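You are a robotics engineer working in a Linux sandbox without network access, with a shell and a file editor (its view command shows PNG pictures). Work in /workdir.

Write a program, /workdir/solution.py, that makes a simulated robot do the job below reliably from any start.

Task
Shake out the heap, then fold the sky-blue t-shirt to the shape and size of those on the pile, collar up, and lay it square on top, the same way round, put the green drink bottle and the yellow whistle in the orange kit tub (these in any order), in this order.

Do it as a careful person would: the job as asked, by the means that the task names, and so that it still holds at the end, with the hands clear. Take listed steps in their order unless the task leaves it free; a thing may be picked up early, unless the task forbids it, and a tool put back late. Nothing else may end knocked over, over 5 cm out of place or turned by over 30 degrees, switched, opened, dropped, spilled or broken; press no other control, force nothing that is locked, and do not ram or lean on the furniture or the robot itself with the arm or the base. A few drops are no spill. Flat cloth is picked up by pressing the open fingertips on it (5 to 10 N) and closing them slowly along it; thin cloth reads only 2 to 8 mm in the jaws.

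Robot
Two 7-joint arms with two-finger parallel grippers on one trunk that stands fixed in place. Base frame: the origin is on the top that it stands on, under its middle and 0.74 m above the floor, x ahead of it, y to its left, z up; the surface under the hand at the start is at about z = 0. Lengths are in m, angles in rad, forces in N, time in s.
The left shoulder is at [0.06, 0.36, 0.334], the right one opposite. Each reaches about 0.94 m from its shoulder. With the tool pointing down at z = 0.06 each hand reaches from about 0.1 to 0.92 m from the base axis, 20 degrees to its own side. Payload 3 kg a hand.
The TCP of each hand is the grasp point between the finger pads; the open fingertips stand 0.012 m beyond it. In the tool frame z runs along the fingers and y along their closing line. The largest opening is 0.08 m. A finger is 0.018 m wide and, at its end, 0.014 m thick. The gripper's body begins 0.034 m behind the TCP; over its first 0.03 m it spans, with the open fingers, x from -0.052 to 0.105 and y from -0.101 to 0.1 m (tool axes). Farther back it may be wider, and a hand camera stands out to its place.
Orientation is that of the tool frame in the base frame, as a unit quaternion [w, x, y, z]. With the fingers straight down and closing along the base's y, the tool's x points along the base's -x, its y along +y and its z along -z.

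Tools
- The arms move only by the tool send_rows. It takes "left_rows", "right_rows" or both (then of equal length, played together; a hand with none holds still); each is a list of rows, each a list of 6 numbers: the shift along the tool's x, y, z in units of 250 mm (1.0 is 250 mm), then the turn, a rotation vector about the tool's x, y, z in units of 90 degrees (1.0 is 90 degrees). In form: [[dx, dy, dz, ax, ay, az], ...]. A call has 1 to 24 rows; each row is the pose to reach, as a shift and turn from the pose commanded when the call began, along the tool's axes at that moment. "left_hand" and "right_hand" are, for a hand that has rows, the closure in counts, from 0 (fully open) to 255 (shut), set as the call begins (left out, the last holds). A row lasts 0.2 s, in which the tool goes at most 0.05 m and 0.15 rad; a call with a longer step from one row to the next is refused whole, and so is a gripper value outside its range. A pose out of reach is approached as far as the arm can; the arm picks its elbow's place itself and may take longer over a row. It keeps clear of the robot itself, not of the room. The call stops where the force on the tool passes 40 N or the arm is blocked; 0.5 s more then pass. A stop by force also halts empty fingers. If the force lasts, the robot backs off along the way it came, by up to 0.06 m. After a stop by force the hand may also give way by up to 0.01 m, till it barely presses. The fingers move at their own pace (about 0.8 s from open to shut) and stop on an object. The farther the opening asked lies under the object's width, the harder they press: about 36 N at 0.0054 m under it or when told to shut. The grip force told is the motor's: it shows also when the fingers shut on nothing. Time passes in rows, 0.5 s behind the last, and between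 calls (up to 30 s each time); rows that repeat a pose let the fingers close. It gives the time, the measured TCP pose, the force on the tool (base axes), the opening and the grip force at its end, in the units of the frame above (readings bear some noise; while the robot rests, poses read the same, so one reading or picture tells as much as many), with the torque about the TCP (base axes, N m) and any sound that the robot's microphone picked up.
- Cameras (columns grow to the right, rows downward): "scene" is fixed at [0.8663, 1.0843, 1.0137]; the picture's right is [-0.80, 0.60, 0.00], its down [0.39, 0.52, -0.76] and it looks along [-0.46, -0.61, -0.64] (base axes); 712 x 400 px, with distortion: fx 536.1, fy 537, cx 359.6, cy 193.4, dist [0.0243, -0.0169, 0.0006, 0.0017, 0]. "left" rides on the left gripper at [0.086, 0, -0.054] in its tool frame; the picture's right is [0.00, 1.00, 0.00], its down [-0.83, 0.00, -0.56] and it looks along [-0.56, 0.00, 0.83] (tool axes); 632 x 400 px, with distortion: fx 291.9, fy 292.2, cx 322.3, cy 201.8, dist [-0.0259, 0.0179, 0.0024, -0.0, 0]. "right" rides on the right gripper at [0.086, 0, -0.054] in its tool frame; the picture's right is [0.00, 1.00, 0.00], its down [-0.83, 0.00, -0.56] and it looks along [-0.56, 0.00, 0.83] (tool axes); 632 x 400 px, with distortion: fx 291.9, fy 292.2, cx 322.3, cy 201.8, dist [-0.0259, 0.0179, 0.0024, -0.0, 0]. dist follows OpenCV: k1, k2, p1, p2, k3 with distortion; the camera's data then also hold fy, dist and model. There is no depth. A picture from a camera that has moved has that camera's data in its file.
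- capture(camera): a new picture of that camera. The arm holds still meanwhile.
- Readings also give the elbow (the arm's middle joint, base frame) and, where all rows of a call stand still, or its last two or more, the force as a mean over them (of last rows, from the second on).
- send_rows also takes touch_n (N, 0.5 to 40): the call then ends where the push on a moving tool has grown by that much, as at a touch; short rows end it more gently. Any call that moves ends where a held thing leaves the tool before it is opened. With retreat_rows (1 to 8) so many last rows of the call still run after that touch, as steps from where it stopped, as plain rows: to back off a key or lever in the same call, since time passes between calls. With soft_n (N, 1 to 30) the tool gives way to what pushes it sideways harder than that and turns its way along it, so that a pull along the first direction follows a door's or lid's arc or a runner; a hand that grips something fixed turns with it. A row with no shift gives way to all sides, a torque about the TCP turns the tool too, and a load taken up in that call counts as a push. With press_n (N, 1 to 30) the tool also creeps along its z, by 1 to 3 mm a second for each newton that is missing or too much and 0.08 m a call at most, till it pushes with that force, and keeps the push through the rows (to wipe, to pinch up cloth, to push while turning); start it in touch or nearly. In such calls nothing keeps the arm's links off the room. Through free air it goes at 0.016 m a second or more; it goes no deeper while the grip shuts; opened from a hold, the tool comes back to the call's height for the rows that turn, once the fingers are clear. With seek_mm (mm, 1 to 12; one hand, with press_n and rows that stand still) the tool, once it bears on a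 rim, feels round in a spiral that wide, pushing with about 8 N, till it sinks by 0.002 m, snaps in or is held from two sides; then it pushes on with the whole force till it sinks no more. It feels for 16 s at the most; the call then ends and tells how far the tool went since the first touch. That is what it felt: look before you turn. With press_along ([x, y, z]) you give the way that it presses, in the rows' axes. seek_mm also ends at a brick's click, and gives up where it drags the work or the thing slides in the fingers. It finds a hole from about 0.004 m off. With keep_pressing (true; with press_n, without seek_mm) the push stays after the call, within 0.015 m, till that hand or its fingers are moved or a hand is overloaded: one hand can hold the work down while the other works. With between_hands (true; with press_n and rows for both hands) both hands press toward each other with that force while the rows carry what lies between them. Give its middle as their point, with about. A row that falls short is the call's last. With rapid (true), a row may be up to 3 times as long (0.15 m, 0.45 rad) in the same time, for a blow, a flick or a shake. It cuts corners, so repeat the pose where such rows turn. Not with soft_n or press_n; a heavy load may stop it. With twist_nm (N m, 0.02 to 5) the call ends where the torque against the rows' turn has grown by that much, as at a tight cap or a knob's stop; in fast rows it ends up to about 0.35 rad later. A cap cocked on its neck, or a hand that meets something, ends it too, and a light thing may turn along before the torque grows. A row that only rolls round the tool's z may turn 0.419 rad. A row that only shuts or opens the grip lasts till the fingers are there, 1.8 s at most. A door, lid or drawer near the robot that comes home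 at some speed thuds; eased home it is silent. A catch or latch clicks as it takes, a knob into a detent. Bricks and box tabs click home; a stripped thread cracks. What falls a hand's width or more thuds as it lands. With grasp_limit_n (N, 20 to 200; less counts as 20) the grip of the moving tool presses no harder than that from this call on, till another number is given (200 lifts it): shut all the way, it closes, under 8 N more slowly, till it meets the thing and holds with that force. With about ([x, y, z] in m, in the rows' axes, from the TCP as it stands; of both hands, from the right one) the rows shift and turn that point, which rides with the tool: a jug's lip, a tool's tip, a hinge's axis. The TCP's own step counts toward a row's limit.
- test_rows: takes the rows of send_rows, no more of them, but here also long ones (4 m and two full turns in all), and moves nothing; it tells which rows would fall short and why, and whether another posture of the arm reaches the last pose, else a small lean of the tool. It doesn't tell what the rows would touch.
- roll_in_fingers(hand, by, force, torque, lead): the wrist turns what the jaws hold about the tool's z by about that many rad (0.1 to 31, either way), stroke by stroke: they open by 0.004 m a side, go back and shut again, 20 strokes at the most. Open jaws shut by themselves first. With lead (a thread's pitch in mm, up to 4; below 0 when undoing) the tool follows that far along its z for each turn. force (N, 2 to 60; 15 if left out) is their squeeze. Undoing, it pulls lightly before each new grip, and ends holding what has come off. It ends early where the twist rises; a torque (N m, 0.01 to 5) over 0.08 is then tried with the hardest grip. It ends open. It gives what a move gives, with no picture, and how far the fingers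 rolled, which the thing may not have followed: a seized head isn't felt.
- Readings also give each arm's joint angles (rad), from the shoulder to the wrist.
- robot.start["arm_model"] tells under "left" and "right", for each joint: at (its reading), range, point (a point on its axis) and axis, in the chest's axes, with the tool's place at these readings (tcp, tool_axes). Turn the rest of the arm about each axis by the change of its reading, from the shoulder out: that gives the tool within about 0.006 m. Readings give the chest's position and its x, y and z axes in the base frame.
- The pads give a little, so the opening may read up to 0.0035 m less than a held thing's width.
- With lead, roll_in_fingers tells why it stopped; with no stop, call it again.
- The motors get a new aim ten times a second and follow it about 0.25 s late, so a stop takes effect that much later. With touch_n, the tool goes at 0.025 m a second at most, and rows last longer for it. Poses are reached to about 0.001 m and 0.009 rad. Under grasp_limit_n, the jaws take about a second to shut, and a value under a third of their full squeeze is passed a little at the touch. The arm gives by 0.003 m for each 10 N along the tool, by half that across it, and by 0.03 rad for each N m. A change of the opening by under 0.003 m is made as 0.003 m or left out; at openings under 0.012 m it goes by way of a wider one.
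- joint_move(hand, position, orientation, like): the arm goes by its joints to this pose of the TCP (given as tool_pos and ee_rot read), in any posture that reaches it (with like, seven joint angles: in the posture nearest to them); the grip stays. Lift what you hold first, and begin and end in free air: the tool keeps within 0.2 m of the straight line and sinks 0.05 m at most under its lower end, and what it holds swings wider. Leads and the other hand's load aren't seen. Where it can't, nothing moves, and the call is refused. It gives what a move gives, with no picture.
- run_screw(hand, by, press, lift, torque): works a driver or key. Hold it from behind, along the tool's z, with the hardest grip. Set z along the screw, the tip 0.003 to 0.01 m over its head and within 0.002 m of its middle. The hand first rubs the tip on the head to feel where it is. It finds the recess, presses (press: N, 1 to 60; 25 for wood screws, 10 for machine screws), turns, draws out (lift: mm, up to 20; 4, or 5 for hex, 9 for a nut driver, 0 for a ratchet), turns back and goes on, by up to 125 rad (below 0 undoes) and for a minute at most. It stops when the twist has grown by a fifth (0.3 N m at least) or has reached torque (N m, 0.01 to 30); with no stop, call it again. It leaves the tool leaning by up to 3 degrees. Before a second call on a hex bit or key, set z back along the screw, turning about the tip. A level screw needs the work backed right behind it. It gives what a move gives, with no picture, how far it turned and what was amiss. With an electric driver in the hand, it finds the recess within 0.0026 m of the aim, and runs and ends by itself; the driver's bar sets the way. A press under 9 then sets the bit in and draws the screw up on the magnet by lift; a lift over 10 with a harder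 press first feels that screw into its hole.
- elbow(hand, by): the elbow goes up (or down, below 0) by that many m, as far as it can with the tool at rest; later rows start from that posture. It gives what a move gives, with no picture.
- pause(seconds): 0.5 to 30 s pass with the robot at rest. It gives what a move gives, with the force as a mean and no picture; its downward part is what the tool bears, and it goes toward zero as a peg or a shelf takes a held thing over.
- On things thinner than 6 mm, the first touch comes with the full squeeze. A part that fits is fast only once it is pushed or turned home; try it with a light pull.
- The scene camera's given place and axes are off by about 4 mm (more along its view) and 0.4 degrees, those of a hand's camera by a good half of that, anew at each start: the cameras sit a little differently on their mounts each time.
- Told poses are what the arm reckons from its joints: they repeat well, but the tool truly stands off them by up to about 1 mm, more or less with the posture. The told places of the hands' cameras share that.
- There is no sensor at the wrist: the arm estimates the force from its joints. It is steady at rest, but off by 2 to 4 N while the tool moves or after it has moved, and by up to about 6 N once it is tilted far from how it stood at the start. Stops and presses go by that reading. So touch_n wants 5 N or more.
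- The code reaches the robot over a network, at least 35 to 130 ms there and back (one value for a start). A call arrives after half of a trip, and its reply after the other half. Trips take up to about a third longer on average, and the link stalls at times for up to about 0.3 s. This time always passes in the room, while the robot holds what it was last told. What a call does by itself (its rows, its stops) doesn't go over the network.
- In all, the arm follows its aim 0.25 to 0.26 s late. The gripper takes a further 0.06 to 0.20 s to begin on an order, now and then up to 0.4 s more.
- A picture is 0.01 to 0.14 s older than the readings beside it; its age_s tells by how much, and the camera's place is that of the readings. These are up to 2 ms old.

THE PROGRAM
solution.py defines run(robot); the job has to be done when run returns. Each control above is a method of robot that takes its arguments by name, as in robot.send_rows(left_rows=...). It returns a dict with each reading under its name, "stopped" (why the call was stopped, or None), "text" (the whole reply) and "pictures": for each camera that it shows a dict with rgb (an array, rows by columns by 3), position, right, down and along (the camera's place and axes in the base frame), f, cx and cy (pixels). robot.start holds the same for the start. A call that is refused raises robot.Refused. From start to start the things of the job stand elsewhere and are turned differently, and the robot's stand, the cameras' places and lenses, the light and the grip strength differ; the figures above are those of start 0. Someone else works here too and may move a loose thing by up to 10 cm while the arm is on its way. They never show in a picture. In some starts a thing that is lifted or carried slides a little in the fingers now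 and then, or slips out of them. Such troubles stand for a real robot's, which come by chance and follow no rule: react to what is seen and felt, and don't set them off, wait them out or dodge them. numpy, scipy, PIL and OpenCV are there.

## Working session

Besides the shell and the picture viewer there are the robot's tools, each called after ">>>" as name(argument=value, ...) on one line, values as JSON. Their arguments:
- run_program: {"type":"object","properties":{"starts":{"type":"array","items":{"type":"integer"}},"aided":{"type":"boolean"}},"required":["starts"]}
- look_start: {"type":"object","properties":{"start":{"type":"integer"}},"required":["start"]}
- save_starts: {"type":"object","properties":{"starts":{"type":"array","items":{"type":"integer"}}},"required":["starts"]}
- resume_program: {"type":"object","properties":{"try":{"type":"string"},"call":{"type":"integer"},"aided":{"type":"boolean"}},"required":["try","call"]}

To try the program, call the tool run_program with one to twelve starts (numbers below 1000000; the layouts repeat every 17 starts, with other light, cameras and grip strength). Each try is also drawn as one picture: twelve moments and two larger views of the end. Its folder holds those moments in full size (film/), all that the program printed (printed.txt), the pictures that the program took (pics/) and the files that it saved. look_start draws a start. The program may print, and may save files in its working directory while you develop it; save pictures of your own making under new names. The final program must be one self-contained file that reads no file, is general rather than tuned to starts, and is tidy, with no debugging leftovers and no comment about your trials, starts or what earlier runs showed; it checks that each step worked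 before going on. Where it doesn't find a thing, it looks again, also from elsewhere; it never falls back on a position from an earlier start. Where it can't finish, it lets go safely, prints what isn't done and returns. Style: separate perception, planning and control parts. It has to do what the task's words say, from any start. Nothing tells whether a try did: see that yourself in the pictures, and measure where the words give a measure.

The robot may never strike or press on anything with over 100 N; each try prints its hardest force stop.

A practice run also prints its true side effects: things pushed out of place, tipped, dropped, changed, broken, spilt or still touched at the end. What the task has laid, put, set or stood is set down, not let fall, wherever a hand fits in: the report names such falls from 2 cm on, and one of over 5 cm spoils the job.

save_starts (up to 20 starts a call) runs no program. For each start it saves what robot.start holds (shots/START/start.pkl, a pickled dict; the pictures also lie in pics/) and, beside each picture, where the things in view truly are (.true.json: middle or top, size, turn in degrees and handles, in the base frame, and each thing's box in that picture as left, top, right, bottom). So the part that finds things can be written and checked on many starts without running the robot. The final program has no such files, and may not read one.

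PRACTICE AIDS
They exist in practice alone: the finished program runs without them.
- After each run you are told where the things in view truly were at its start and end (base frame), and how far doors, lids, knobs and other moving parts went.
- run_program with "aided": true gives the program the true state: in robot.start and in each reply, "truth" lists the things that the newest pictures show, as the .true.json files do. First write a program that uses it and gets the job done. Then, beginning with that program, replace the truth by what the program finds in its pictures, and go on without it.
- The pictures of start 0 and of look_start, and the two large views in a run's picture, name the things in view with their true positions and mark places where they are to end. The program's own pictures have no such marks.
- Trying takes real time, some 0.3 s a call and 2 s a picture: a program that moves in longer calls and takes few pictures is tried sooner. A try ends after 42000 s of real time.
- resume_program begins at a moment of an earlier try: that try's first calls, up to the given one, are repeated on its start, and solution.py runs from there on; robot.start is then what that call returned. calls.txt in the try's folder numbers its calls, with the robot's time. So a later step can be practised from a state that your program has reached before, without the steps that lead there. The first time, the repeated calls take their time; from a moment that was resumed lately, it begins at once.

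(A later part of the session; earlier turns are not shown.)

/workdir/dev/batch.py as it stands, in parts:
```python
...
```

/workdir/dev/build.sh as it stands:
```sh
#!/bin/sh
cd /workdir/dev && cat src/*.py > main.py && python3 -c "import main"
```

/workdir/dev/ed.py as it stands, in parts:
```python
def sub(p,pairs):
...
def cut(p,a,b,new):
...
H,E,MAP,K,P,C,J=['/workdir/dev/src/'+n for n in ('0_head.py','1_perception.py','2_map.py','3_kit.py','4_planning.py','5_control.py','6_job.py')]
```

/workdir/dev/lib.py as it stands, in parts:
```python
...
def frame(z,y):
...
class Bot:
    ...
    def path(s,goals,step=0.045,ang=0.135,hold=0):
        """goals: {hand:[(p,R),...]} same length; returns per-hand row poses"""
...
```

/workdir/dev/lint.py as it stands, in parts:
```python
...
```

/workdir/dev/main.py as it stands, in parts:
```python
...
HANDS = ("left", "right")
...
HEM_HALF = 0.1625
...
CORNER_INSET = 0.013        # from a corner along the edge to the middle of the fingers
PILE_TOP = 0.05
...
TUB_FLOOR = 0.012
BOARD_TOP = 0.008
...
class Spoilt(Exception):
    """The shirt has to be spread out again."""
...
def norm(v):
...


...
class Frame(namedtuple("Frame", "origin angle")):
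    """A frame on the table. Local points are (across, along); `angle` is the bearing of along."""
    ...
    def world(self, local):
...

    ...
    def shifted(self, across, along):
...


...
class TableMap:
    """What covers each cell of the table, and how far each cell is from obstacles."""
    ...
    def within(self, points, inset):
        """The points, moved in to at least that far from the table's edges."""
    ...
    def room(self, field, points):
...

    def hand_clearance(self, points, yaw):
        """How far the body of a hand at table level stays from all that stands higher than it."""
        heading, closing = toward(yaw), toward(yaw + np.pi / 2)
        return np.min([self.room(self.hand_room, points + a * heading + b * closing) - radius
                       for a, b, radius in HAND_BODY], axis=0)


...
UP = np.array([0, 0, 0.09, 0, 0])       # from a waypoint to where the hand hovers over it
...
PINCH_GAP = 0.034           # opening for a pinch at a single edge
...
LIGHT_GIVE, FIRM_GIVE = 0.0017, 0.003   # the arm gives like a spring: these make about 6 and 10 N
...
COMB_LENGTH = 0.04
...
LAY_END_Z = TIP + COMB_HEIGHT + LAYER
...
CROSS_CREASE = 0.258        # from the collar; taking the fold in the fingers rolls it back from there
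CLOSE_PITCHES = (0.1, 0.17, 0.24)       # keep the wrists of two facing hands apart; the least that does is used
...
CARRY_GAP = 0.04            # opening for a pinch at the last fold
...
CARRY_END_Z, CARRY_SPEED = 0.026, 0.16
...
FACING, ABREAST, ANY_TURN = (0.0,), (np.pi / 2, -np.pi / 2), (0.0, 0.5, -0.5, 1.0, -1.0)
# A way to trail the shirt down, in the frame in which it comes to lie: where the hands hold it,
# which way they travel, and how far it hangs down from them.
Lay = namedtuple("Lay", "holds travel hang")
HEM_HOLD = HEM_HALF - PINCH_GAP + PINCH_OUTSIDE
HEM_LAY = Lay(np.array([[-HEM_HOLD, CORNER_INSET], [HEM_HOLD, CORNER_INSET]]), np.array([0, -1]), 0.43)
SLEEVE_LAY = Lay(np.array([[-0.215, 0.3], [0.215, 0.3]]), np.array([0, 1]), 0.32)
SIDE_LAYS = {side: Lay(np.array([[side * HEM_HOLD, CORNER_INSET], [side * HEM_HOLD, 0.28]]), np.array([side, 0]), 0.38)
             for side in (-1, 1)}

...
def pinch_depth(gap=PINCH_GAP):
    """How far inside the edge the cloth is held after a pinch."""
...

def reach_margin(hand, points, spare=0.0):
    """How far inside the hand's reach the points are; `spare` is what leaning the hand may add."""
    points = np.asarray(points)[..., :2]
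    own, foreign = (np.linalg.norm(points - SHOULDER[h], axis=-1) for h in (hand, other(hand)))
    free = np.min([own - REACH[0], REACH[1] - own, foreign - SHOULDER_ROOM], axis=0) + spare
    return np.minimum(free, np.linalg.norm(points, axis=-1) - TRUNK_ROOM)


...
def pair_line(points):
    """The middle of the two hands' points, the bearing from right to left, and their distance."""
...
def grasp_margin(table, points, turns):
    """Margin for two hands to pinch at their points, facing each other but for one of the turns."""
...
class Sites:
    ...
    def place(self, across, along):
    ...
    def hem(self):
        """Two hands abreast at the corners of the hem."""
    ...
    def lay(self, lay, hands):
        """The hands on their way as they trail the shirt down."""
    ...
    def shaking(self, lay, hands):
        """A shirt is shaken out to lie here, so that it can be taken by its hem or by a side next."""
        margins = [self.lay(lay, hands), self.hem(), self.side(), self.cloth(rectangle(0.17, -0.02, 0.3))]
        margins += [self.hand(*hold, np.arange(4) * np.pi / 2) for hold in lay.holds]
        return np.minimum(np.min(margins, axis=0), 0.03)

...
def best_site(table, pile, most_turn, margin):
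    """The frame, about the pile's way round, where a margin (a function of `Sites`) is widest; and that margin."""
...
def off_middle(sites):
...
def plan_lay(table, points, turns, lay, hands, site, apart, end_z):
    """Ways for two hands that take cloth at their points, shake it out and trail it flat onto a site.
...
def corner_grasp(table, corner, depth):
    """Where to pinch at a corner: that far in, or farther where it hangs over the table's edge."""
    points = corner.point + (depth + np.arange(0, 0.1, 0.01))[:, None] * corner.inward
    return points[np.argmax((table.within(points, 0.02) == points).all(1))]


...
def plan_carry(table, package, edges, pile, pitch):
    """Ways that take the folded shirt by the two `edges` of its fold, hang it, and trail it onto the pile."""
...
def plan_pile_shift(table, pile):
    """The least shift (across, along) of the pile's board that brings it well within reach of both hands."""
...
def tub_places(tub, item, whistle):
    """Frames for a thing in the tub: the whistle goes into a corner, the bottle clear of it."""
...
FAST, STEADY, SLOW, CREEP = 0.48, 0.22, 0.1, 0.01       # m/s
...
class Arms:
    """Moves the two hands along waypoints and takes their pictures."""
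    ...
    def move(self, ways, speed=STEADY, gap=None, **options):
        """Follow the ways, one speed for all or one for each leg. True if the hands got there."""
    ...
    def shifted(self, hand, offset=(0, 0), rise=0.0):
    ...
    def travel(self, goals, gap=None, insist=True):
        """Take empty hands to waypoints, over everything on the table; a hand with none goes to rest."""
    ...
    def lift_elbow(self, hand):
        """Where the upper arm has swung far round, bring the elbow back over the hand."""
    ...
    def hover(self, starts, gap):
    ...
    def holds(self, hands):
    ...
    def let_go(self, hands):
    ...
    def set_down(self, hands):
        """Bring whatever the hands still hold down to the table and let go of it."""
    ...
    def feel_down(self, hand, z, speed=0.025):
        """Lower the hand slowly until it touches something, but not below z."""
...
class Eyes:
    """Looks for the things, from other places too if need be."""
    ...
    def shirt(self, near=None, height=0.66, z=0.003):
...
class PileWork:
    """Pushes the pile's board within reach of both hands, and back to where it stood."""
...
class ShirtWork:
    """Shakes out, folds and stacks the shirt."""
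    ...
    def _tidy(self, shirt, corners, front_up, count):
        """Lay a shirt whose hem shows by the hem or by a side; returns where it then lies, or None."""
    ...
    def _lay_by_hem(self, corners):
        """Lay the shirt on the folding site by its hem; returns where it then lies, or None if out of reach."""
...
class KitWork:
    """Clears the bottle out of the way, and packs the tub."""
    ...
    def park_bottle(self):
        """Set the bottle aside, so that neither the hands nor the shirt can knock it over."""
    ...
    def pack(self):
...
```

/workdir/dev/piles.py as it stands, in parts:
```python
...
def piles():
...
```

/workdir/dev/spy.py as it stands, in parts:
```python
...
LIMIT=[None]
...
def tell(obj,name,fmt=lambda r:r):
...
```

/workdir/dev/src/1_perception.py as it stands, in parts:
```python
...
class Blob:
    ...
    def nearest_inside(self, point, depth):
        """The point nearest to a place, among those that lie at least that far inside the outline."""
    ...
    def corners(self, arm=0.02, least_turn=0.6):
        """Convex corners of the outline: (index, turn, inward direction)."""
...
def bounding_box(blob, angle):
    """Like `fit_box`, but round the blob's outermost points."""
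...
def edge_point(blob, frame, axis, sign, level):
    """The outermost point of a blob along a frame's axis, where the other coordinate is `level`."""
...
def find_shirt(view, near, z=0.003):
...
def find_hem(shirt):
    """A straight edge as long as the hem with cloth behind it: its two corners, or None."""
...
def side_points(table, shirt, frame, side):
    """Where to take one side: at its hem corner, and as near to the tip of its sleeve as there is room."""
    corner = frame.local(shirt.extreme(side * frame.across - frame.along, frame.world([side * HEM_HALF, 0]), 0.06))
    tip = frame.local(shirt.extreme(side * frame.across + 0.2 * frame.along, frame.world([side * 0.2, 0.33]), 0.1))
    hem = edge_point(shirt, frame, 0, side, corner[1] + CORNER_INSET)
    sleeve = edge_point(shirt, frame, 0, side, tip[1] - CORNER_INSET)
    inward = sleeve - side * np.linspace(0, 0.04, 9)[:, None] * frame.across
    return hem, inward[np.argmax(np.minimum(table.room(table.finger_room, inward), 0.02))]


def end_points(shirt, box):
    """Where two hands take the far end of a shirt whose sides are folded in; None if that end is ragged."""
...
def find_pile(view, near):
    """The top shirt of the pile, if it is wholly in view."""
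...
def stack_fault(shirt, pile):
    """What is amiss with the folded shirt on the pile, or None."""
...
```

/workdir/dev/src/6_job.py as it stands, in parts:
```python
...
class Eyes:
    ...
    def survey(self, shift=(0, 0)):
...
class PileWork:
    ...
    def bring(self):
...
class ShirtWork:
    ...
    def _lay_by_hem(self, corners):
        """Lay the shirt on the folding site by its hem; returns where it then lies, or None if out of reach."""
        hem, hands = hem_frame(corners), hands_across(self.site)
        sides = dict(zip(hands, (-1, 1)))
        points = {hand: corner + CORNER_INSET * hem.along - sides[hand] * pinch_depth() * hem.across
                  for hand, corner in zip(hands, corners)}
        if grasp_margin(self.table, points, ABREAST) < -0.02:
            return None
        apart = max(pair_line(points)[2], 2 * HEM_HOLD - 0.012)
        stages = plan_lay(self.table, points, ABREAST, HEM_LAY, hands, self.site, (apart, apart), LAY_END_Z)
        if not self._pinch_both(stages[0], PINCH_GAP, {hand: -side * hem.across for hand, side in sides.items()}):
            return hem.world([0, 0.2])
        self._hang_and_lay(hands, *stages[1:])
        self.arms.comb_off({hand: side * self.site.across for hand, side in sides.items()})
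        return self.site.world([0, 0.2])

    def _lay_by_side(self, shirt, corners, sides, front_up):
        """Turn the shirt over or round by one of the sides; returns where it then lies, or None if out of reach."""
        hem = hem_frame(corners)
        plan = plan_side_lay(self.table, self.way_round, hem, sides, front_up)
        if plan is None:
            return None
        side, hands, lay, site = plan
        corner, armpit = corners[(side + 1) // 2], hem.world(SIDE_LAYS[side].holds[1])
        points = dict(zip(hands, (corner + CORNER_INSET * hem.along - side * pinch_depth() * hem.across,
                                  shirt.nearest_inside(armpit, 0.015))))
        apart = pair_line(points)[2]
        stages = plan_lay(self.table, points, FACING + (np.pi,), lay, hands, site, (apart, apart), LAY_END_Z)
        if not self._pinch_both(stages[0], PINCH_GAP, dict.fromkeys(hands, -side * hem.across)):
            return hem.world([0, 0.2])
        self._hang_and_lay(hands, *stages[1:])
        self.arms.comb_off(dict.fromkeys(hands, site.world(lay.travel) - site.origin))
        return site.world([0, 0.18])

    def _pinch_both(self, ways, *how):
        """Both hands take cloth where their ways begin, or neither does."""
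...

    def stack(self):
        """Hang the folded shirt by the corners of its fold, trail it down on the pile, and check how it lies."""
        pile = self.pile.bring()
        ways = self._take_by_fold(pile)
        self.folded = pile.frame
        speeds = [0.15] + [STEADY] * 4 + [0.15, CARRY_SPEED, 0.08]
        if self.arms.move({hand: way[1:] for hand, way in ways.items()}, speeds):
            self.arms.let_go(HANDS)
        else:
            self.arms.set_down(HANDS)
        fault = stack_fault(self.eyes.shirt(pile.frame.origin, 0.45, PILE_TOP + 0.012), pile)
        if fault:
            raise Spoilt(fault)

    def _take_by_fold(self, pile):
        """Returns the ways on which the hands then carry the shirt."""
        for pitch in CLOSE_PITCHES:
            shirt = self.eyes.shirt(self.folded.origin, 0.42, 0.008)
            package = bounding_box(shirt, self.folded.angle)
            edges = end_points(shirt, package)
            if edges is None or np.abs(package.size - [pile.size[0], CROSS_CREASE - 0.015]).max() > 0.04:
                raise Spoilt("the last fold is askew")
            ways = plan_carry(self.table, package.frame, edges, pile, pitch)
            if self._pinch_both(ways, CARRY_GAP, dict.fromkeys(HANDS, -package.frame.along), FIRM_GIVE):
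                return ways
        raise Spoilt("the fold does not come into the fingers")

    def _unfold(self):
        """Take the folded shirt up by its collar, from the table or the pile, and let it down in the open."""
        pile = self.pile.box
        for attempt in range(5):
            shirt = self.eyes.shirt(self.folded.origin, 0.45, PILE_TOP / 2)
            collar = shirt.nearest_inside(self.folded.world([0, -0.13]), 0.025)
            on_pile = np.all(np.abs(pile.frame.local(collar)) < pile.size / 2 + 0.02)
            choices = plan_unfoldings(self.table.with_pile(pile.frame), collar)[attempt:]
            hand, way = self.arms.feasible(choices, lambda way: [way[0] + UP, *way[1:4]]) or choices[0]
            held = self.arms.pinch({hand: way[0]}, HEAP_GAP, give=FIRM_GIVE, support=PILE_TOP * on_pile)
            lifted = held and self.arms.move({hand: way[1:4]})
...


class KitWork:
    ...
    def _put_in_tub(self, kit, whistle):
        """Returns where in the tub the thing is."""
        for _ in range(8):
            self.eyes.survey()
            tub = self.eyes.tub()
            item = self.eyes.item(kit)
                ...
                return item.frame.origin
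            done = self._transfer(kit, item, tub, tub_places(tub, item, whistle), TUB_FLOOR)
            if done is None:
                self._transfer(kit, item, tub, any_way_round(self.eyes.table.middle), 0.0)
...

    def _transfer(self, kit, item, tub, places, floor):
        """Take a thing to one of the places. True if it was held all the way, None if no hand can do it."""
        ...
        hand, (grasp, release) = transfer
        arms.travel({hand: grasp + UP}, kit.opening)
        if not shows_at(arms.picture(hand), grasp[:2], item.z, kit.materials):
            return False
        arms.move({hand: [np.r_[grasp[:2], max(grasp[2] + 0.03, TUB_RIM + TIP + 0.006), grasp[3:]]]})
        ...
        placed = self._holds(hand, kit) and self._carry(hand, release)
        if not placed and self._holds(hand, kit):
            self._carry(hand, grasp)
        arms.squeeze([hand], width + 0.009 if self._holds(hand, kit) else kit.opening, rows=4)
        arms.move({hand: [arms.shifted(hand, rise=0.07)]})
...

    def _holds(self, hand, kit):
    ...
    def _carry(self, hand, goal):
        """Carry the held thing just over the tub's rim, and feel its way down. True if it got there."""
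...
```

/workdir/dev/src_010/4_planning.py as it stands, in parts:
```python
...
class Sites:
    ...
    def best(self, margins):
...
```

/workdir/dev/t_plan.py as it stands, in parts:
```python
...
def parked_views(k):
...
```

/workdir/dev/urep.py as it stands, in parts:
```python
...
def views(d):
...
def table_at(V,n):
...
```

View /workdir/viz/a.png

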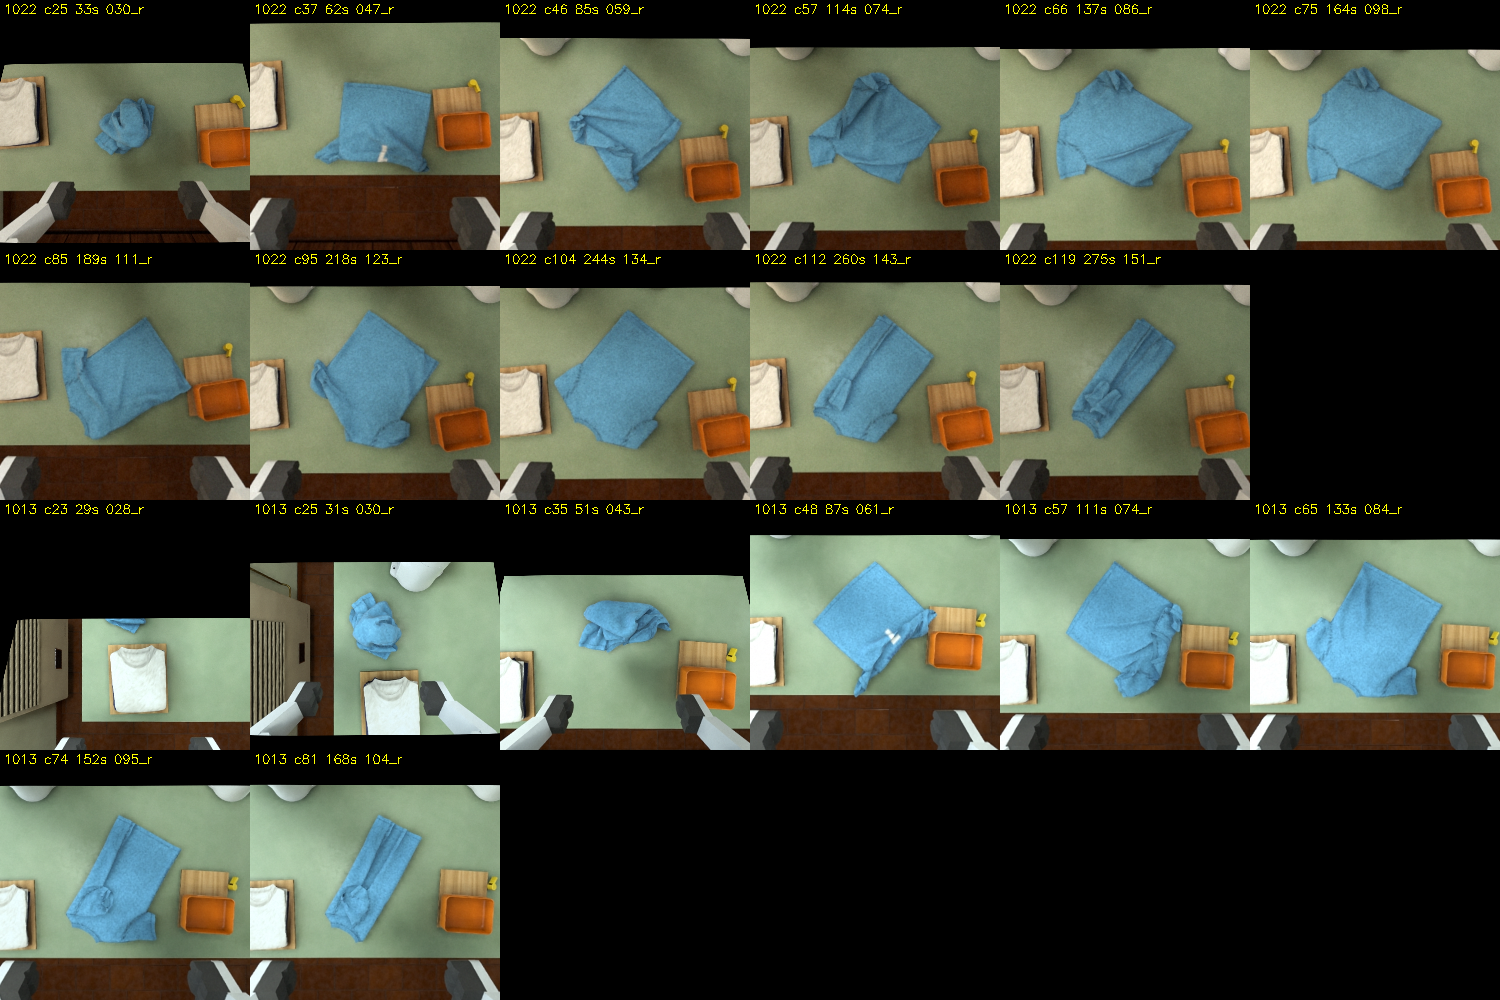

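```bash
cd /workdir; cat > dev/again.py <<'EOF'
"""Rebuilds the job's objects from the pictures of an earlier try, to go on from one of its calls."""
import sys; sys.path.insert(0,'/workdir/dev')
from batch import *
import urep
def rebuild(robot,run,n):
    V=urep.views(run); arms=M.Arms(robot); eyes=M.Eyes(arms); eyes.table=urep.table_at(V,n)
    for k,v in V.items():
        if k<=n: arms.casts[v.hand]=v.cast
    spot=eyes.table.spot('white',0.008); box=None
    for k,v in V.items():
        if box is None and abs(v.origin[2]-.45)<.01 and M.norm(v.origin[:2]-spot)<0.2: box=M.find_pile(v,spot)
    real=eyes.pile; eyes.pile=lambda near=None:box; pile=M.PileWork(arms,eyes); eyes.pile=real
    W=M.ShirtWork(arms,eyes,pile); W.shaken=True
    real_shirt=eyes.shirt
    def first(near=None,height=0.66,z=0.003):
        eyes.shirt=real_shirt; return M.find_shirt(V[n],eyes.table.middle,z)
    eyes.shirt=first
    for f in ('find_hem','fit_flat_shirt'): tell(M,f)
    return W
EOF
cat > solution.py <<'EOF'
import sys; sys.path.insert(0,'/workdir/dev')
from again import *
@logged
def run(robot):
    LIMIT[0]=1500
    W=rebuild(robot,'021_start1022',75)
    s=W.eyes.shirt(); W._lay_by_hem(M.find_hem(s)); W.eyes.shirt(W.site.world([0,0.2]))
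EOF
```

```text
(no output)
```

>>> resume_program(try="021_start1022", call=75, aided=true)

```text
start 1022: the program ran to its end; ended at 168 s after 2 calls; force stops 1, the hardest at 40 N; side effects: none; picture: runs/023_start1022/film.png
truly, at the start (base frame, m): sky-blue t-shirt middle [0.513, -0.086, 0.032], its own corners (two of the hem, then the upper outer ends) [[0.434, -0.09, 0.001], [0.506, -0.081, 0.001], [0.562, -0.184, 0.001], [0.458, -0.009, 0.001]], the middle of its top edge [0.597, -0.108, 0.005], 20% lying open; green drink bottle middle [0.466, 0.195, 0.078], turned 94.0 degrees; tub top [0.579, 0.254, 0.012], turned 94.0 degrees; yellow whistle middle [0.428, 0.3, 0.019], turned 99.0 degrees; orange kit tub middle [0.579, 0.254, 0.033], turned 94.0 degrees; football kit board middle [0.537, 0.251, 0.004], turned 94.0 degrees
truly, at the end (base frame, m): sky-blue t-shirt middle [0.354, -0.106, 0.004], its own corners (two of the hem, then the upper outer ends) [[0.326, 0.165, 0.002], [0.538, 0.023, 0.002], [0.526, -0.295, 0.01], [0.155, -0.104, 0.012]], the middle of its top edge [0.271, -0.274, 0.002], 91% lying open; green drink bottle middle [0.264, 0.606, 0.07], turned 140.0 degrees; tub top [0.573, 0.23, 0.012], turned 96.0 degrees; yellow whistle middle [0.406, 0.278, 0.014], turned 72.0 degrees
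ok
```

```bash
cd /workdir; cp dev/v2.py solution.py; grep -v "^         h0" runs/023_start1022/log.txt | cut -c1-330 | tail -24
```

```text
  >> find_hem [array([ 0.559, -0.011]), array([0.316, 0.165])]
[1] look/travel t=167.6 real=13 R=[ 0.416 -0.091  0.576] F=[-1 -2 -1] g=0.0799 q=0.6 -0.1 -0.1
      ['stops so far: 1, the hardest at 40 N']
[2] capture right shirt/look/picture
```

```bash
cd /workdir; cat > solution.py <<'EOF'
import sys; sys.path.insert(0,'/workdir/dev')
from again import *
@logged
def run(robot):
    LIMIT[0]=1500
    n=37 if robot.start['t']<100 else 75
    W=rebuild(robot,'021_start1022',n); tell(M,'plan_side_lay',lambda r:(r[0],r[1],r[3])); 
    s=W.eyes.shirt(); c=M.find_hem(s); W._tidy(s,c,n==37,1 if n==37 else 5); W.eyes.shirt(W.site.world([0,0.2]))
EOF
```

```text
(no output)
```

>>> resume_program(try="021_start1022", call=75, aided=true)

```text
start 1022: the program ran to its end; ended at 193 s after 10 calls; force stops 0; side effects: none; picture: runs/024_start1022/film.png
truly, at the start (base frame, m): sky-blue t-shirt middle [0.513, -0.086, 0.032], its own corners (two of the hem, then the upper outer ends) [[0.434, -0.09, 0.001], [0.506, -0.081, 0.001], [0.562, -0.184, 0.001], [0.458, -0.009, 0.001]], the middle of its top edge [0.597, -0.108, 0.005], 20% lying open; green drink bottle middle [0.466, 0.195, 0.078], turned 94.0 degrees; tub top [0.579, 0.254, 0.012], turned 94.0 degrees; yellow whistle middle [0.428, 0.3, 0.019], turned 99.0 degrees; orange kit tub middle [0.579, 0.254, 0.033], turned 94.0 degrees; football kit board middle [0.537, 0.251, 0.004], turned 94.0 degrees
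truly, at the end (base frame, m): sky-blue t-shirt middle [0.532, -0.114, 0.006], its own corners (two of the hem, then the upper outer ends) [[0.29, -0.025, 0.002], [0.526, 0.139, 0.012], [0.581, -0.158, 0.006], [0.409, -0.306, 0.013]], the middle of its top edge [0.659, -0.251, 0.002], 78% lying open; green drink bottle middle [0.264, 0.606, 0.07], turned 140.0 degrees; tub top [0.575, 0.237, 0.012], turned 99.0 degrees; yellow whistle middle [0.406, 0.278, 0.014], turned 72.0 degrees
ok
```

>>> resume_program(try="021_start1022", call=37, aided=true)

```text
start 1022: the program ran to its end; ended at 90 s after 14 calls; force stops 1, the hardest at 40 N; side effects: none; picture: runs/025_start1022/film.png
truly, at the start (base frame, m): sky-blue t-shirt middle [0.513, -0.086, 0.032], its own corners (two of the hem, then the upper outer ends) [[0.434, -0.09, 0.001], [0.506, -0.081, 0.001], [0.562, -0.184, 0.001], [0.458, -0.009, 0.001]], the middle of its top edge [0.597, -0.108, 0.005], 20% lying open; green drink bottle middle [0.466, 0.195, 0.078], turned 94.0 degrees; tub top [0.579, 0.254, 0.012], turned 94.0 degrees; yellow whistle middle [0.428, 0.3, 0.019], turned 99.0 degrees; orange kit tub middle [0.579, 0.254, 0.033], turned 94.0 degrees; football kit board middle [0.537, 0.251, 0.004], turned 94.0 degrees
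truly, at the end (base frame, m): sky-blue t-shirt middle [0.611, -0.03, 0.008], its own corners (two of the hem, then the upper outer ends) [[0.45, 0.136, 0.002], [0.412, -0.16, 0.008], [0.675, -0.257, 0.011], [0.716, 0.117, 0.006]], the middle of its top edge [0.58, -0.034, 0.002], 61% lying open; green drink bottle middle [0.264, 0.606, 0.07], turned 140.0 degrees; tub top [0.577, 0.252, 0.012], turned 95.0 degrees; yellow whistle middle [0.412, 0.293, 0.014], turned 96.0 degrees
ok
```

```bash
cd /workdir; cp dev/v2.py solution.py; for r in 024 025; do grep -v "^         h0" runs/${r}_start1022/log.txt | cut -c1-400 | tail -24; done
```

```text
  >> find_hem [array([ 0.559, -0.011]), array([0.316, 0.165])]
  >> plan_side_lay (-1, ('left', 'right'), Frame(origin=array([0.4 , 0.03]), angle=np.float64(-1.0471975511965974)))
[1] pinch/hover/travel t=169.8 real=22 L=[ 0.539 -0.014  0.13 ] F=[-1 -1  0] g=0.0337 q=0.1 0.6 0.6 R=[ 0.394 -0.236  0.131] F=[-1  0 -1] g=0.0337 q=0.7 -0.1 -0.4
      ['stops so far: 1, the hardest at 40 N']
[2] _tidy/_lay_by_side/_pinch_both/pinch t=172.3 real=52 L=[ 0.539 -0.013  0.016] F=[0 1 7] g=0.034 q=0.2 0.8 0.5 R=[ 0.394 -0.236  0.015] F=[-1  0  5] g=0.0337 q=0.5 0.3 -0.0
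      ['stops so far: 1, the hardest at 40 N']
[3] _lay_by_side/_pinch_both/pinch/squeeze t=173.9 real=85 L=[ 0.526 -0.004  0.016] F=[ 1 -2  8] g=0.0031 q=0.2 0.8 0.5 R=[ 0.381 -0.226  0.015] F=[0 0 1] g=0.0031 q=0.5 0.3 -0.0
      ['stops so far: 1, the hardest at 40 N']
[4] _tidy/_lay_by_side/_hang_and_lay t=176.4 real=130 L=[ 0.272 -0.059  0.439] F=[1 0 0] g=0.0027 q=-0.1 -0.6 1.0 R=[ 0.405 -0.29   0.44 ] F=[ 0 -1 -1] g=0.0031 q=1.0 -0.8 -0.6
      ['stops so far: 1, the hardest at 40 N']
[5] _tidy/_lay_by_side/_hang_and_lay t=180.9 real=220 L=[0.52  0.084 0.019] F=[ 0 -1  1] g=0.0027 q=-1.8 -0.8 2.4 R=[ 0.653 -0.146  0.019] F=[ 0 -2  1] g=0.0031 q=0.9 0.9 -0.6
      ['stops so far: 1, the hardest at 40 N']
[6] _tidy/_lay_by_side/comb_off t=182.6 real=244 L=[0.561 0.108 0.039] F=[0 0 0] g=0.0177 q=-1.8 -0.8 2.3 R=[ 0.695 -0.121  0.039] F=[ 0 -1 -3] g=0.018 q=0.9 0.9 -0.6
      ['stops so far: 1, the hardest at 40 N']
[7] look/travel/_unwind t=185.1 real=252 L=[0.561 0.107 0.25 ] F=[ 0  0 -1] g=0.0177 q=-1.7 -0.3 2.1
      ['stops so far: 1, the hardest at 40 N']
[8] look/travel/_unwind/_repose t=190.0 real=265 L=[0.36  0.429 0.5  ] F=[ 1 -2 -1] g=0.0177 q=-0.2 -0.8 0.0 joint_move
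      ['stops so far: 1, the hardest at 40 N']
[9] look/travel t=193.1 real=273 L=[0.36 0.43 0.5 ] F=[0 1 0] g=0.0799 q=-0.2 -0.8 -0.0 R=[ 0.416 -0.092  0.576] F=[-1  0 -1] g=0.0799 q=2.0 0.4 -1.9
      ['stops so far: 1, the hardest at 40 N']
[10] capture right shirt/look/picture
[1] pinch/hover/travel t=68.9 real=20 L=[0.467 0.134 0.129] F=[0 0 0] g=0.034 q=-0.2 0.2 0.7 R=[0.721 0.108 0.13 ] F=[0 0 0] g=0.0337 q=0.3 1.2 0.6
      ['stops so far: 1, the hardest at 40 N']
[2] _tidy/_lay_by_side/_pinch_both/pinch t=71.9 real=94 L=[0.468 0.133 0.02 ] F=[ 0 -1 20] g=0.0333 q=0.0 0.5 0.4 R=[0.722 0.107 0.024] F=[-1  2  9] g=0.0337 q=0.3 1.3 0.5
      ['stops so far: 1, the hardest at 40 N']
[3] _tidy/_lay_by_side/_pinch_both/pinch t=73.0 real=140 L=[0.468 0.133 0.02 ] F=[ 2 -1  8] g=0.0333 q=0.0 0.5 0.4 R=[0.722 0.107 0.025] F=[-1  1  4] g=0.0337 q=0.3 1.3 0.5
      ['stops so far: 1, the hardest at 40 N']
[4] _lay_by_side/_pinch_both/pinch/squeeze t=74.6 real=205 L=[0.465 0.117 0.02 ] F=[1 1 8] g=0.0 q=0.0 0.5 0.4 R=[0.718 0.091 0.024] F=[-1  0  3] g=0.0065 q=0.3 1.3 0.5
      ['stops so far: 1, the hardest at 40 N']
[5] _lay_by_side/_pinch_both/let_go/squeeze t=80.9 real=416 L=[0.464 0.117 0.02 ] F=[ 0 -1  7] g=0.0398 q=0.1 0.5 0.4 R=[0.718 0.091 0.023] F=[0 0 3] g=0.0401 q=0.3 1.3 0.5
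      ['stops so far: 1, the hardest at 40 N']
[6] _tidy/_lay_by_side/_pinch_both/let_go t=82.0 real=448 L=[0.464 0.118 0.067] F=[ 1 -2 -1] g=0.0401 q=-0.1 0.4 0.5 R=[0.718 0.09  0.072] F=[0 1 0] g=0.0405 q=0.3 1.2 0.6
      ['stops so far: 1, the hardest at 40 N']
[7] look/travel t=85.7 real=467 L=[0.36 0.43 0.5 ] F=[ 0 -2  0] g=0.0799 q=-0.4 -0.8 0.1 R=[ 0.415 -0.091  0.576] F=[-1 -1  0] g=0.0799 q=0.2 -0.1 0.3
      ['stops so far: 1, the hardest at 40 N']
[8] capture right shirt/look/picture
[9] shirt/free_fingers t=86.8 real=472 L=[0.36 0.43 0.52] F=[ 1  0 -1] g=0.0799 q=-0.4 -0.8 0.1
      ['stops so far: 1, the hardest at 40 N']
[10] capture left shirt/free_fingers/picture
[11] shirt/free_fingers t=88.0 real=481 R=[ 0.415 -0.091  0.576] F=[ 0 -1  0] g=0.0799 q=0.2 -0.3 0.3
      ['stops so far: 1, the hardest at 40 N']
[12] capture right shirt/free_fingers/picture
[13] look/travel t=89.7 real=491 L=[0.36 0.43 0.5 ] F=[ 0 -1  0] g=0.0799 q=-0.4 -0.8 0.1 R=[ 0.435 -0.034  0.651] F=[-1 -2  0] g=0.0799 q=0.3 0.1 0.5
      ['stops so far: 1, the hardest at 40 N']
[14] capture right shirt/look/picture
```

```bash
cd /workdir/dev; cp -r src src_021; python3 - <<'EOF'
from ed import *
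# planning
sub(P,[('''# which way they travel, and how far it hangs down from them.
Lay = namedtuple("Lay", "holds travel hang")''','''# which way they travel, how far it hangs down from them, and the headings that they may have.
Lay = namedtuple("Lay", "holds travel hang yaws")'''),
('''np.array([0, -1]), 0.43)''','''np.array([0, -1]), 0.43, (0, np.pi))'''),
('''np.array([0, 1]), 0.32)''','''np.array([0, 1]), 0.32, np.arange(4) * np.pi / 2)'''),
('''SIDE_LAYS = {side: Lay(np.array([[side * HEM_HOLD, CORNER_INSET], [side * HEM_HOLD, 0.28]]), np.array([side, 0]), 0.38)
             for side in (-1, 1)}''','''SIDE_LAYS = {side: Lay(np.array([[side * HEM_HOLD, CORNER_INSET], [side * HEM_HOLD, 0.28]]), np.array([side, 0]), 0.38,
                       (0, np.pi)) for side in (-1, 1)}'''),
('''        margins += [self.hand(*hold, np.arange(4) * np.pi / 2) for hold in lay.holds]
''','''        margins += [self.hand(*hold, lay.yaws) for hold in lay.holds]
        if lay is not SLEEVE_LAY:
            margins += [self.hand(*hold + COMB_LENGTH * lay.travel, lay.yaws) + 0.01 for hold in lay.holds]
'''),
('''    """Where to pinch at a corner: that far in, or farther where it hangs over the table's edge."""
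    points = corner.point + (depth + np.arange(0, 0.1, 0.01))[:, None] * corner.inward
    return points[np.argmax((table.within(points, 0.02) == points).all(1))]
''','''    """Where to pinch at a corner: that far in, or farther where it lies by a thing or over the table's edge."""
    points = corner.point + (depth + np.arange(0, 0.1, 0.01))[:, None] * corner.inward
    on_table = (table.within(points, 0.02) == points).all(1)
    return points[np.argmax(on_table + np.minimum(table.room(table.finger_room, points), 0.035))]
''')])
sub(E,[('''    sleeve = edge_point(shirt, frame, 0, side, tip[1] - CORNER_INSET)
    inward = sleeve - side * np.linspace(0, 0.04, 9)[:, None] * frame.across
    return hem, inward[np.argmax(np.minimum(table.room(table.finger_room, inward), 0.02))]
''','''    sleeve = edge_point(shirt, frame, 0, side, tip[1] - CORNER_INSET)
    return hem, table.clear_edge(sleeve, -side * frame.across)
''')])
sub(MAP,[('''    def hand_clearance(self''','''    def clear_edge(self, edge, inward):
        """A point on the cloth's edge, moved in till a finger just outside it comes down on nothing else."""
        points = edge + np.linspace(0, 0.05, 11)[:, None] * inward
        return points[np.argmax(np.minimum(self.room(self.finger_room, points - 0.01 * inward), 0.012))]

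    def hand_clearance(self''')])
sub(J,[('''        points = {hand: corner + CORNER_INSET * hem.along - sides[hand] * pinch_depth() * hem.across
                  for hand, corner in zip(hands, corners)}
        if grasp_margin(self.table, points, ABREAST) < -0.02:
            return None
        apart = max(pair_line(points)[2], 2 * HEM_HOLD - 0.012)
        stages = plan_lay(self.table, points, ABREAST, HEM_LAY, hands, self.site, (apart, apart), LAY_END_Z)
        if not self._pinch_both(stages[0], PINCH_GAP, {hand: -side * hem.across for hand, side in sides.items()}):
''','''        inward = {hand: -side * hem.across for hand, side in sides.items()}
        points = {hand: edge_grasp(self.table, corner + CORNER_INSET * hem.along, inward[hand])
                  for hand, corner in zip(hands, corners)}
        if grasp_margin(self.table, points, ABREAST) < -0.02:
            return None
        apart = pair_line(points)[2] + max(2 * HEM_HALF - 0.012 - norm(corners[1] - corners[0]), 0)
        stages = plan_lay(self.table, points, ABREAST, HEM_LAY, hands, self.site, (apart, apart), LAY_END_Z)
        if not self._pinch_both(stages[0], PINCH_GAP, inward):
'''),
('''        corner, armpit = corners[(side + 1) // 2], hem.world(SIDE_LAYS[side].holds[1])
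        points = dict(zip(hands, (corner + CORNER_INSET * hem.along - side * pinch_depth() * hem.across,
                                  shirt.nearest_inside(armpit, 0.015))))
''','''        inward, armpit = -side * hem.across, shirt.nearest_inside(hem.world(SIDE_LAYS[side].holds[1]), 0.015)
        edges = corners[(side + 1) // 2] + CORNER_INSET * hem.along, armpit - pinch_depth() * inward
        points = {hand: edge_grasp(self.table, edge, inward) for hand, edge in zip(hands, edges)}
'''),
('''dict.fromkeys(hands, -side * hem.across)):''','''dict.fromkeys(hands, inward)):''')])
sub(P,[('''def reach_margin(hand''','''def edge_grasp(table, edge, inward):
    """Where the cloth is held after a pinch at its edge."""
    return table.clear_edge(edge, inward) + pinch_depth() * inward


def reach_margin(hand''')])
cut(J,'    def stack(self):','    def _unfold(self):','''    def stack(self):
        """Put the folded shirt on the pile, and check how it lies."""
        pile = self.pile.bring()
        if not any(self._carry_to(pile, pitch) for pitch in CLOSE_PITCHES + CLOSE_PITCHES[1:]):
            raise Spoilt("the fold does not stay in the fingers")
        self.folded = pile.frame
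        fault = stack_fault(self.eyes.shirt(pile.frame.origin, 0.45, PILE_TOP + 0.012), pile)
        if fault:
            raise Spoilt(fault)

    def _carry_to(self, pile, pitch):
        """Hang the shirt by the corners of its fold and trail it down on the pile. True if the hands got there."""
        arms, shirt = self.arms, self.eyes.shirt(self.folded.origin, 0.42, 0.008)
        package = bounding_box(shirt, self.folded.angle)
        edges, self.folded = end_points(shirt, package), package.frame
        if edges is None or np.abs(package.size - [pile.size[0], CROSS_CREASE - 0.015]).max() > 0.04:
            raise Spoilt("the last fold is askew")
        ways = plan_carry(self.table, package.frame, edges, pile, pitch)
        if not self._pinch_both(ways, CARRY_GAP, dict.fromkeys(HANDS, -package.frame.along), FIRM_GIVE):
            return False
        speeds = [0.15] + [STEADY] * 4 + [0.15, CARRY_SPEED, 0.08]
        if arms.move({hand: way[1:] for hand, way in ways.items()}, speeds):
            arms.let_go(HANDS)
        else:
            arms.set_down(HANDS)
        return all(norm(arms.place[hand][:2] - way[-1][:2]) < 0.05 for hand, way in ways.items())

''')
sub(J,[('''        for _ in range(8):
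            self.eyes.survey()
            tub = self.eyes.tub()''','''        for attempt in range(9):
            self.eyes.survey()
            tub = self.eyes.tub()'''),
('''            done = self._transfer(kit, item, tub, tub_places(tub, item, whistle), TUB_FLOOR)
''','''            # What cannot be taken straight to the tub, or has twice failed to be, is set in the open first.
            places = tub_places(tub, item, whistle)
            done = None if attempt % 3 == 2 else self._transfer(kit, item, tub, places, TUB_FLOOR)
'''),
('''        arms.travel({hand: grasp + UP}, kit.opening)
''','''        arms.travel({hand: grasp + UP}, kit.opening)
        arms.lift_elbow(hand)
'''),
('''        if not placed and self._holds(hand, kit):
            self._carry(hand, grasp)
''','''        if not placed and self._holds(hand, kit) and not self._carry(hand, grasp):
            arms.feel_down(hand, grasp[2] - BOARD_TOP)
''')])
EOF
cat ed.py; sh build.sh; python3 lint.py; sed -n '/def stack/,/def _unfold/p' src/6_job.py | tail -5
```

```text
def sub(p,pairs):
    s=open(p).read()
    for a,b in pairs:
        assert s.count(a)==1,(p,a,s.count(a))
        s=s.replace(a,b)
    open(p,'w').write(s)
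def cut(p,a,b,new):
    s=open(p).read(); assert s.count(a)==1,(a,s.count(a)); i=s.index(a); j=s.index(b,i) if b else len(s)
    open(p,'w').write(s[:i]+new+s[j:])
H,E,MAP,K,P,C,J=['/workdir/dev/src/'+n for n in ('0_head.py','1_perception.py','2_map.py','3_kit.py','4_planning.py','5_control.py','6_job.py')]
unused []
long [] lines 2008
undefined []
        else:
            arms.set_down(HANDS)
        return all(norm(arms.place[hand][:2] - way[-1][:2]) < 0.05 for hand, way in ways.items())

    def _unfold(self):
```

```bash
cd /workdir/dev; python3 - <<'EOF'
from ed import *
sub(J,[("        arms.travel({hand: grasp + UP}, kit.opening)\n","        arms.hover({hand: grasp}, kit.opening)\n")])
EOF
sh build.sh; cat > t_sites.py <<'EOF'
import sys; sys.path.insert(0,'/workdir/dev')
import numpy as np, main as M, v2
from t_plan import parked_views,piles
PL=piles()
for k in range(17):
    V=parked_views(k); out=[]
    for m in (v2,M):
        T=m.TableMap(V); pile=m.Frame(*PL[k]); pile=pile.shifted(*m.plan_pile_shift(T,pile)); best=[]
        for s in (-1,1):
            lay=m.SIDE_LAYS[s]
            r=max((m.best_site(T,pile,60,lambda sites:sites.shaking(lay,h)-0.03*m.off_middle(sites)) for h in (m.HANDS,m.HANDS[::-1])),key=lambda r:r[1])
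            c=min(max(T.hand_clearance(r[0].world(h+t*lay.travel),r[0].angle+y) for y in (0,np.pi)) for h in lay.holds for t in (0,0.04))
            best.append('%5.0f/%4.0f'%(1000*r[1],1000*c))
        out.append(' '.join(best))
    print(k,' | '.join(out),flush=True)
EOF
timeout 570 python3 t_sites.py
```

```text
0    15/ -25    29/  84 |    14/  17    29/  84
1    30/  85    29/  45 |    30/  85    29/  45
2    28/  35    28/  77 |    28/  35    28/  77
3    29/  46    28/  77 |    29/  46    28/  77
4    28/  45    28/  52 |    28/  45    28/  52
5    30/  62    29/  66 |    30/  62    29/  66
6    28/  25    27/  53 |    28/  25    27/  53
7    30/  82    29/  39 |    30/  82    29/  39
8    28/  55    28/  52 |    28/  55    28/  52
9    30/  66    29/  66 |    30/  66    29/  66
10    28/   5    27/  65 |    28/  15    27/  65
11    29/  53    29/  71 |    29/  53    29/  71
12    28/  25    28/  73 |    28/  25    28/  73
13    29/  46    28/  79 |    29/  46    28/  79
14    30/  86    29/  45 |    30/  86    29/  45
15    30/  59    30/  98 |    30/  59    30/  98
16    29/  56    29/  48 |    29/  56    29/  48
```

```bash
cd /workdir; (cd dev; timeout 280 python3 t_job.py 0 2 4 9 > /tmp/m0.txt 2>&1 &) ; (cd dev; timeout 280 python3 t_job.py 8 13 15 11 > /tmp/m1.txt 2>&1); sleep 5; cat /tmp/m0.txt /tmp/m1.txt | grep -v "^  lay\|carry\|unfold\|again\|drag" | cut -c1-200 | head -40; cat > solution.py <<'EOF'
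import sys; sys.path.insert(0,'/workdir/dev')
from batch import *
@logged
def run(robot):
    LIMIT[0]=3000
    arms=M.Arms(robot); eyes=M.Eyes(arms); kit=M.KitWork(arms,eyes)
    for n in ('item','tub'): tell(M.Eyes,n)
    tell(M.Arms,'feasible'); tell(M.KitWork,'_transfer')
    eyes.survey(); kit.park_bottle(); kit.pack(); arms.travel({})
EOF
```

```text
start 0
  calls 164 t 413 cpu 13 bad 0 []
start 2
  calls 135 t 317 cpu 15 bad 0 []
start 4
  calls 142 t 332 cpu 14 bad 0 []
start 9
  calls 141 t 327 cpu 17 bad 0 []
start 8
  calls 135 t 316 cpu 12 bad 0 []
start 13
  calls 135 t 317 cpu 15 bad 0 []
start 15
  calls 164 t 409 cpu 14 bad 0 []
start 11
  calls 142 t 325 cpu 15 bad 0 []
```

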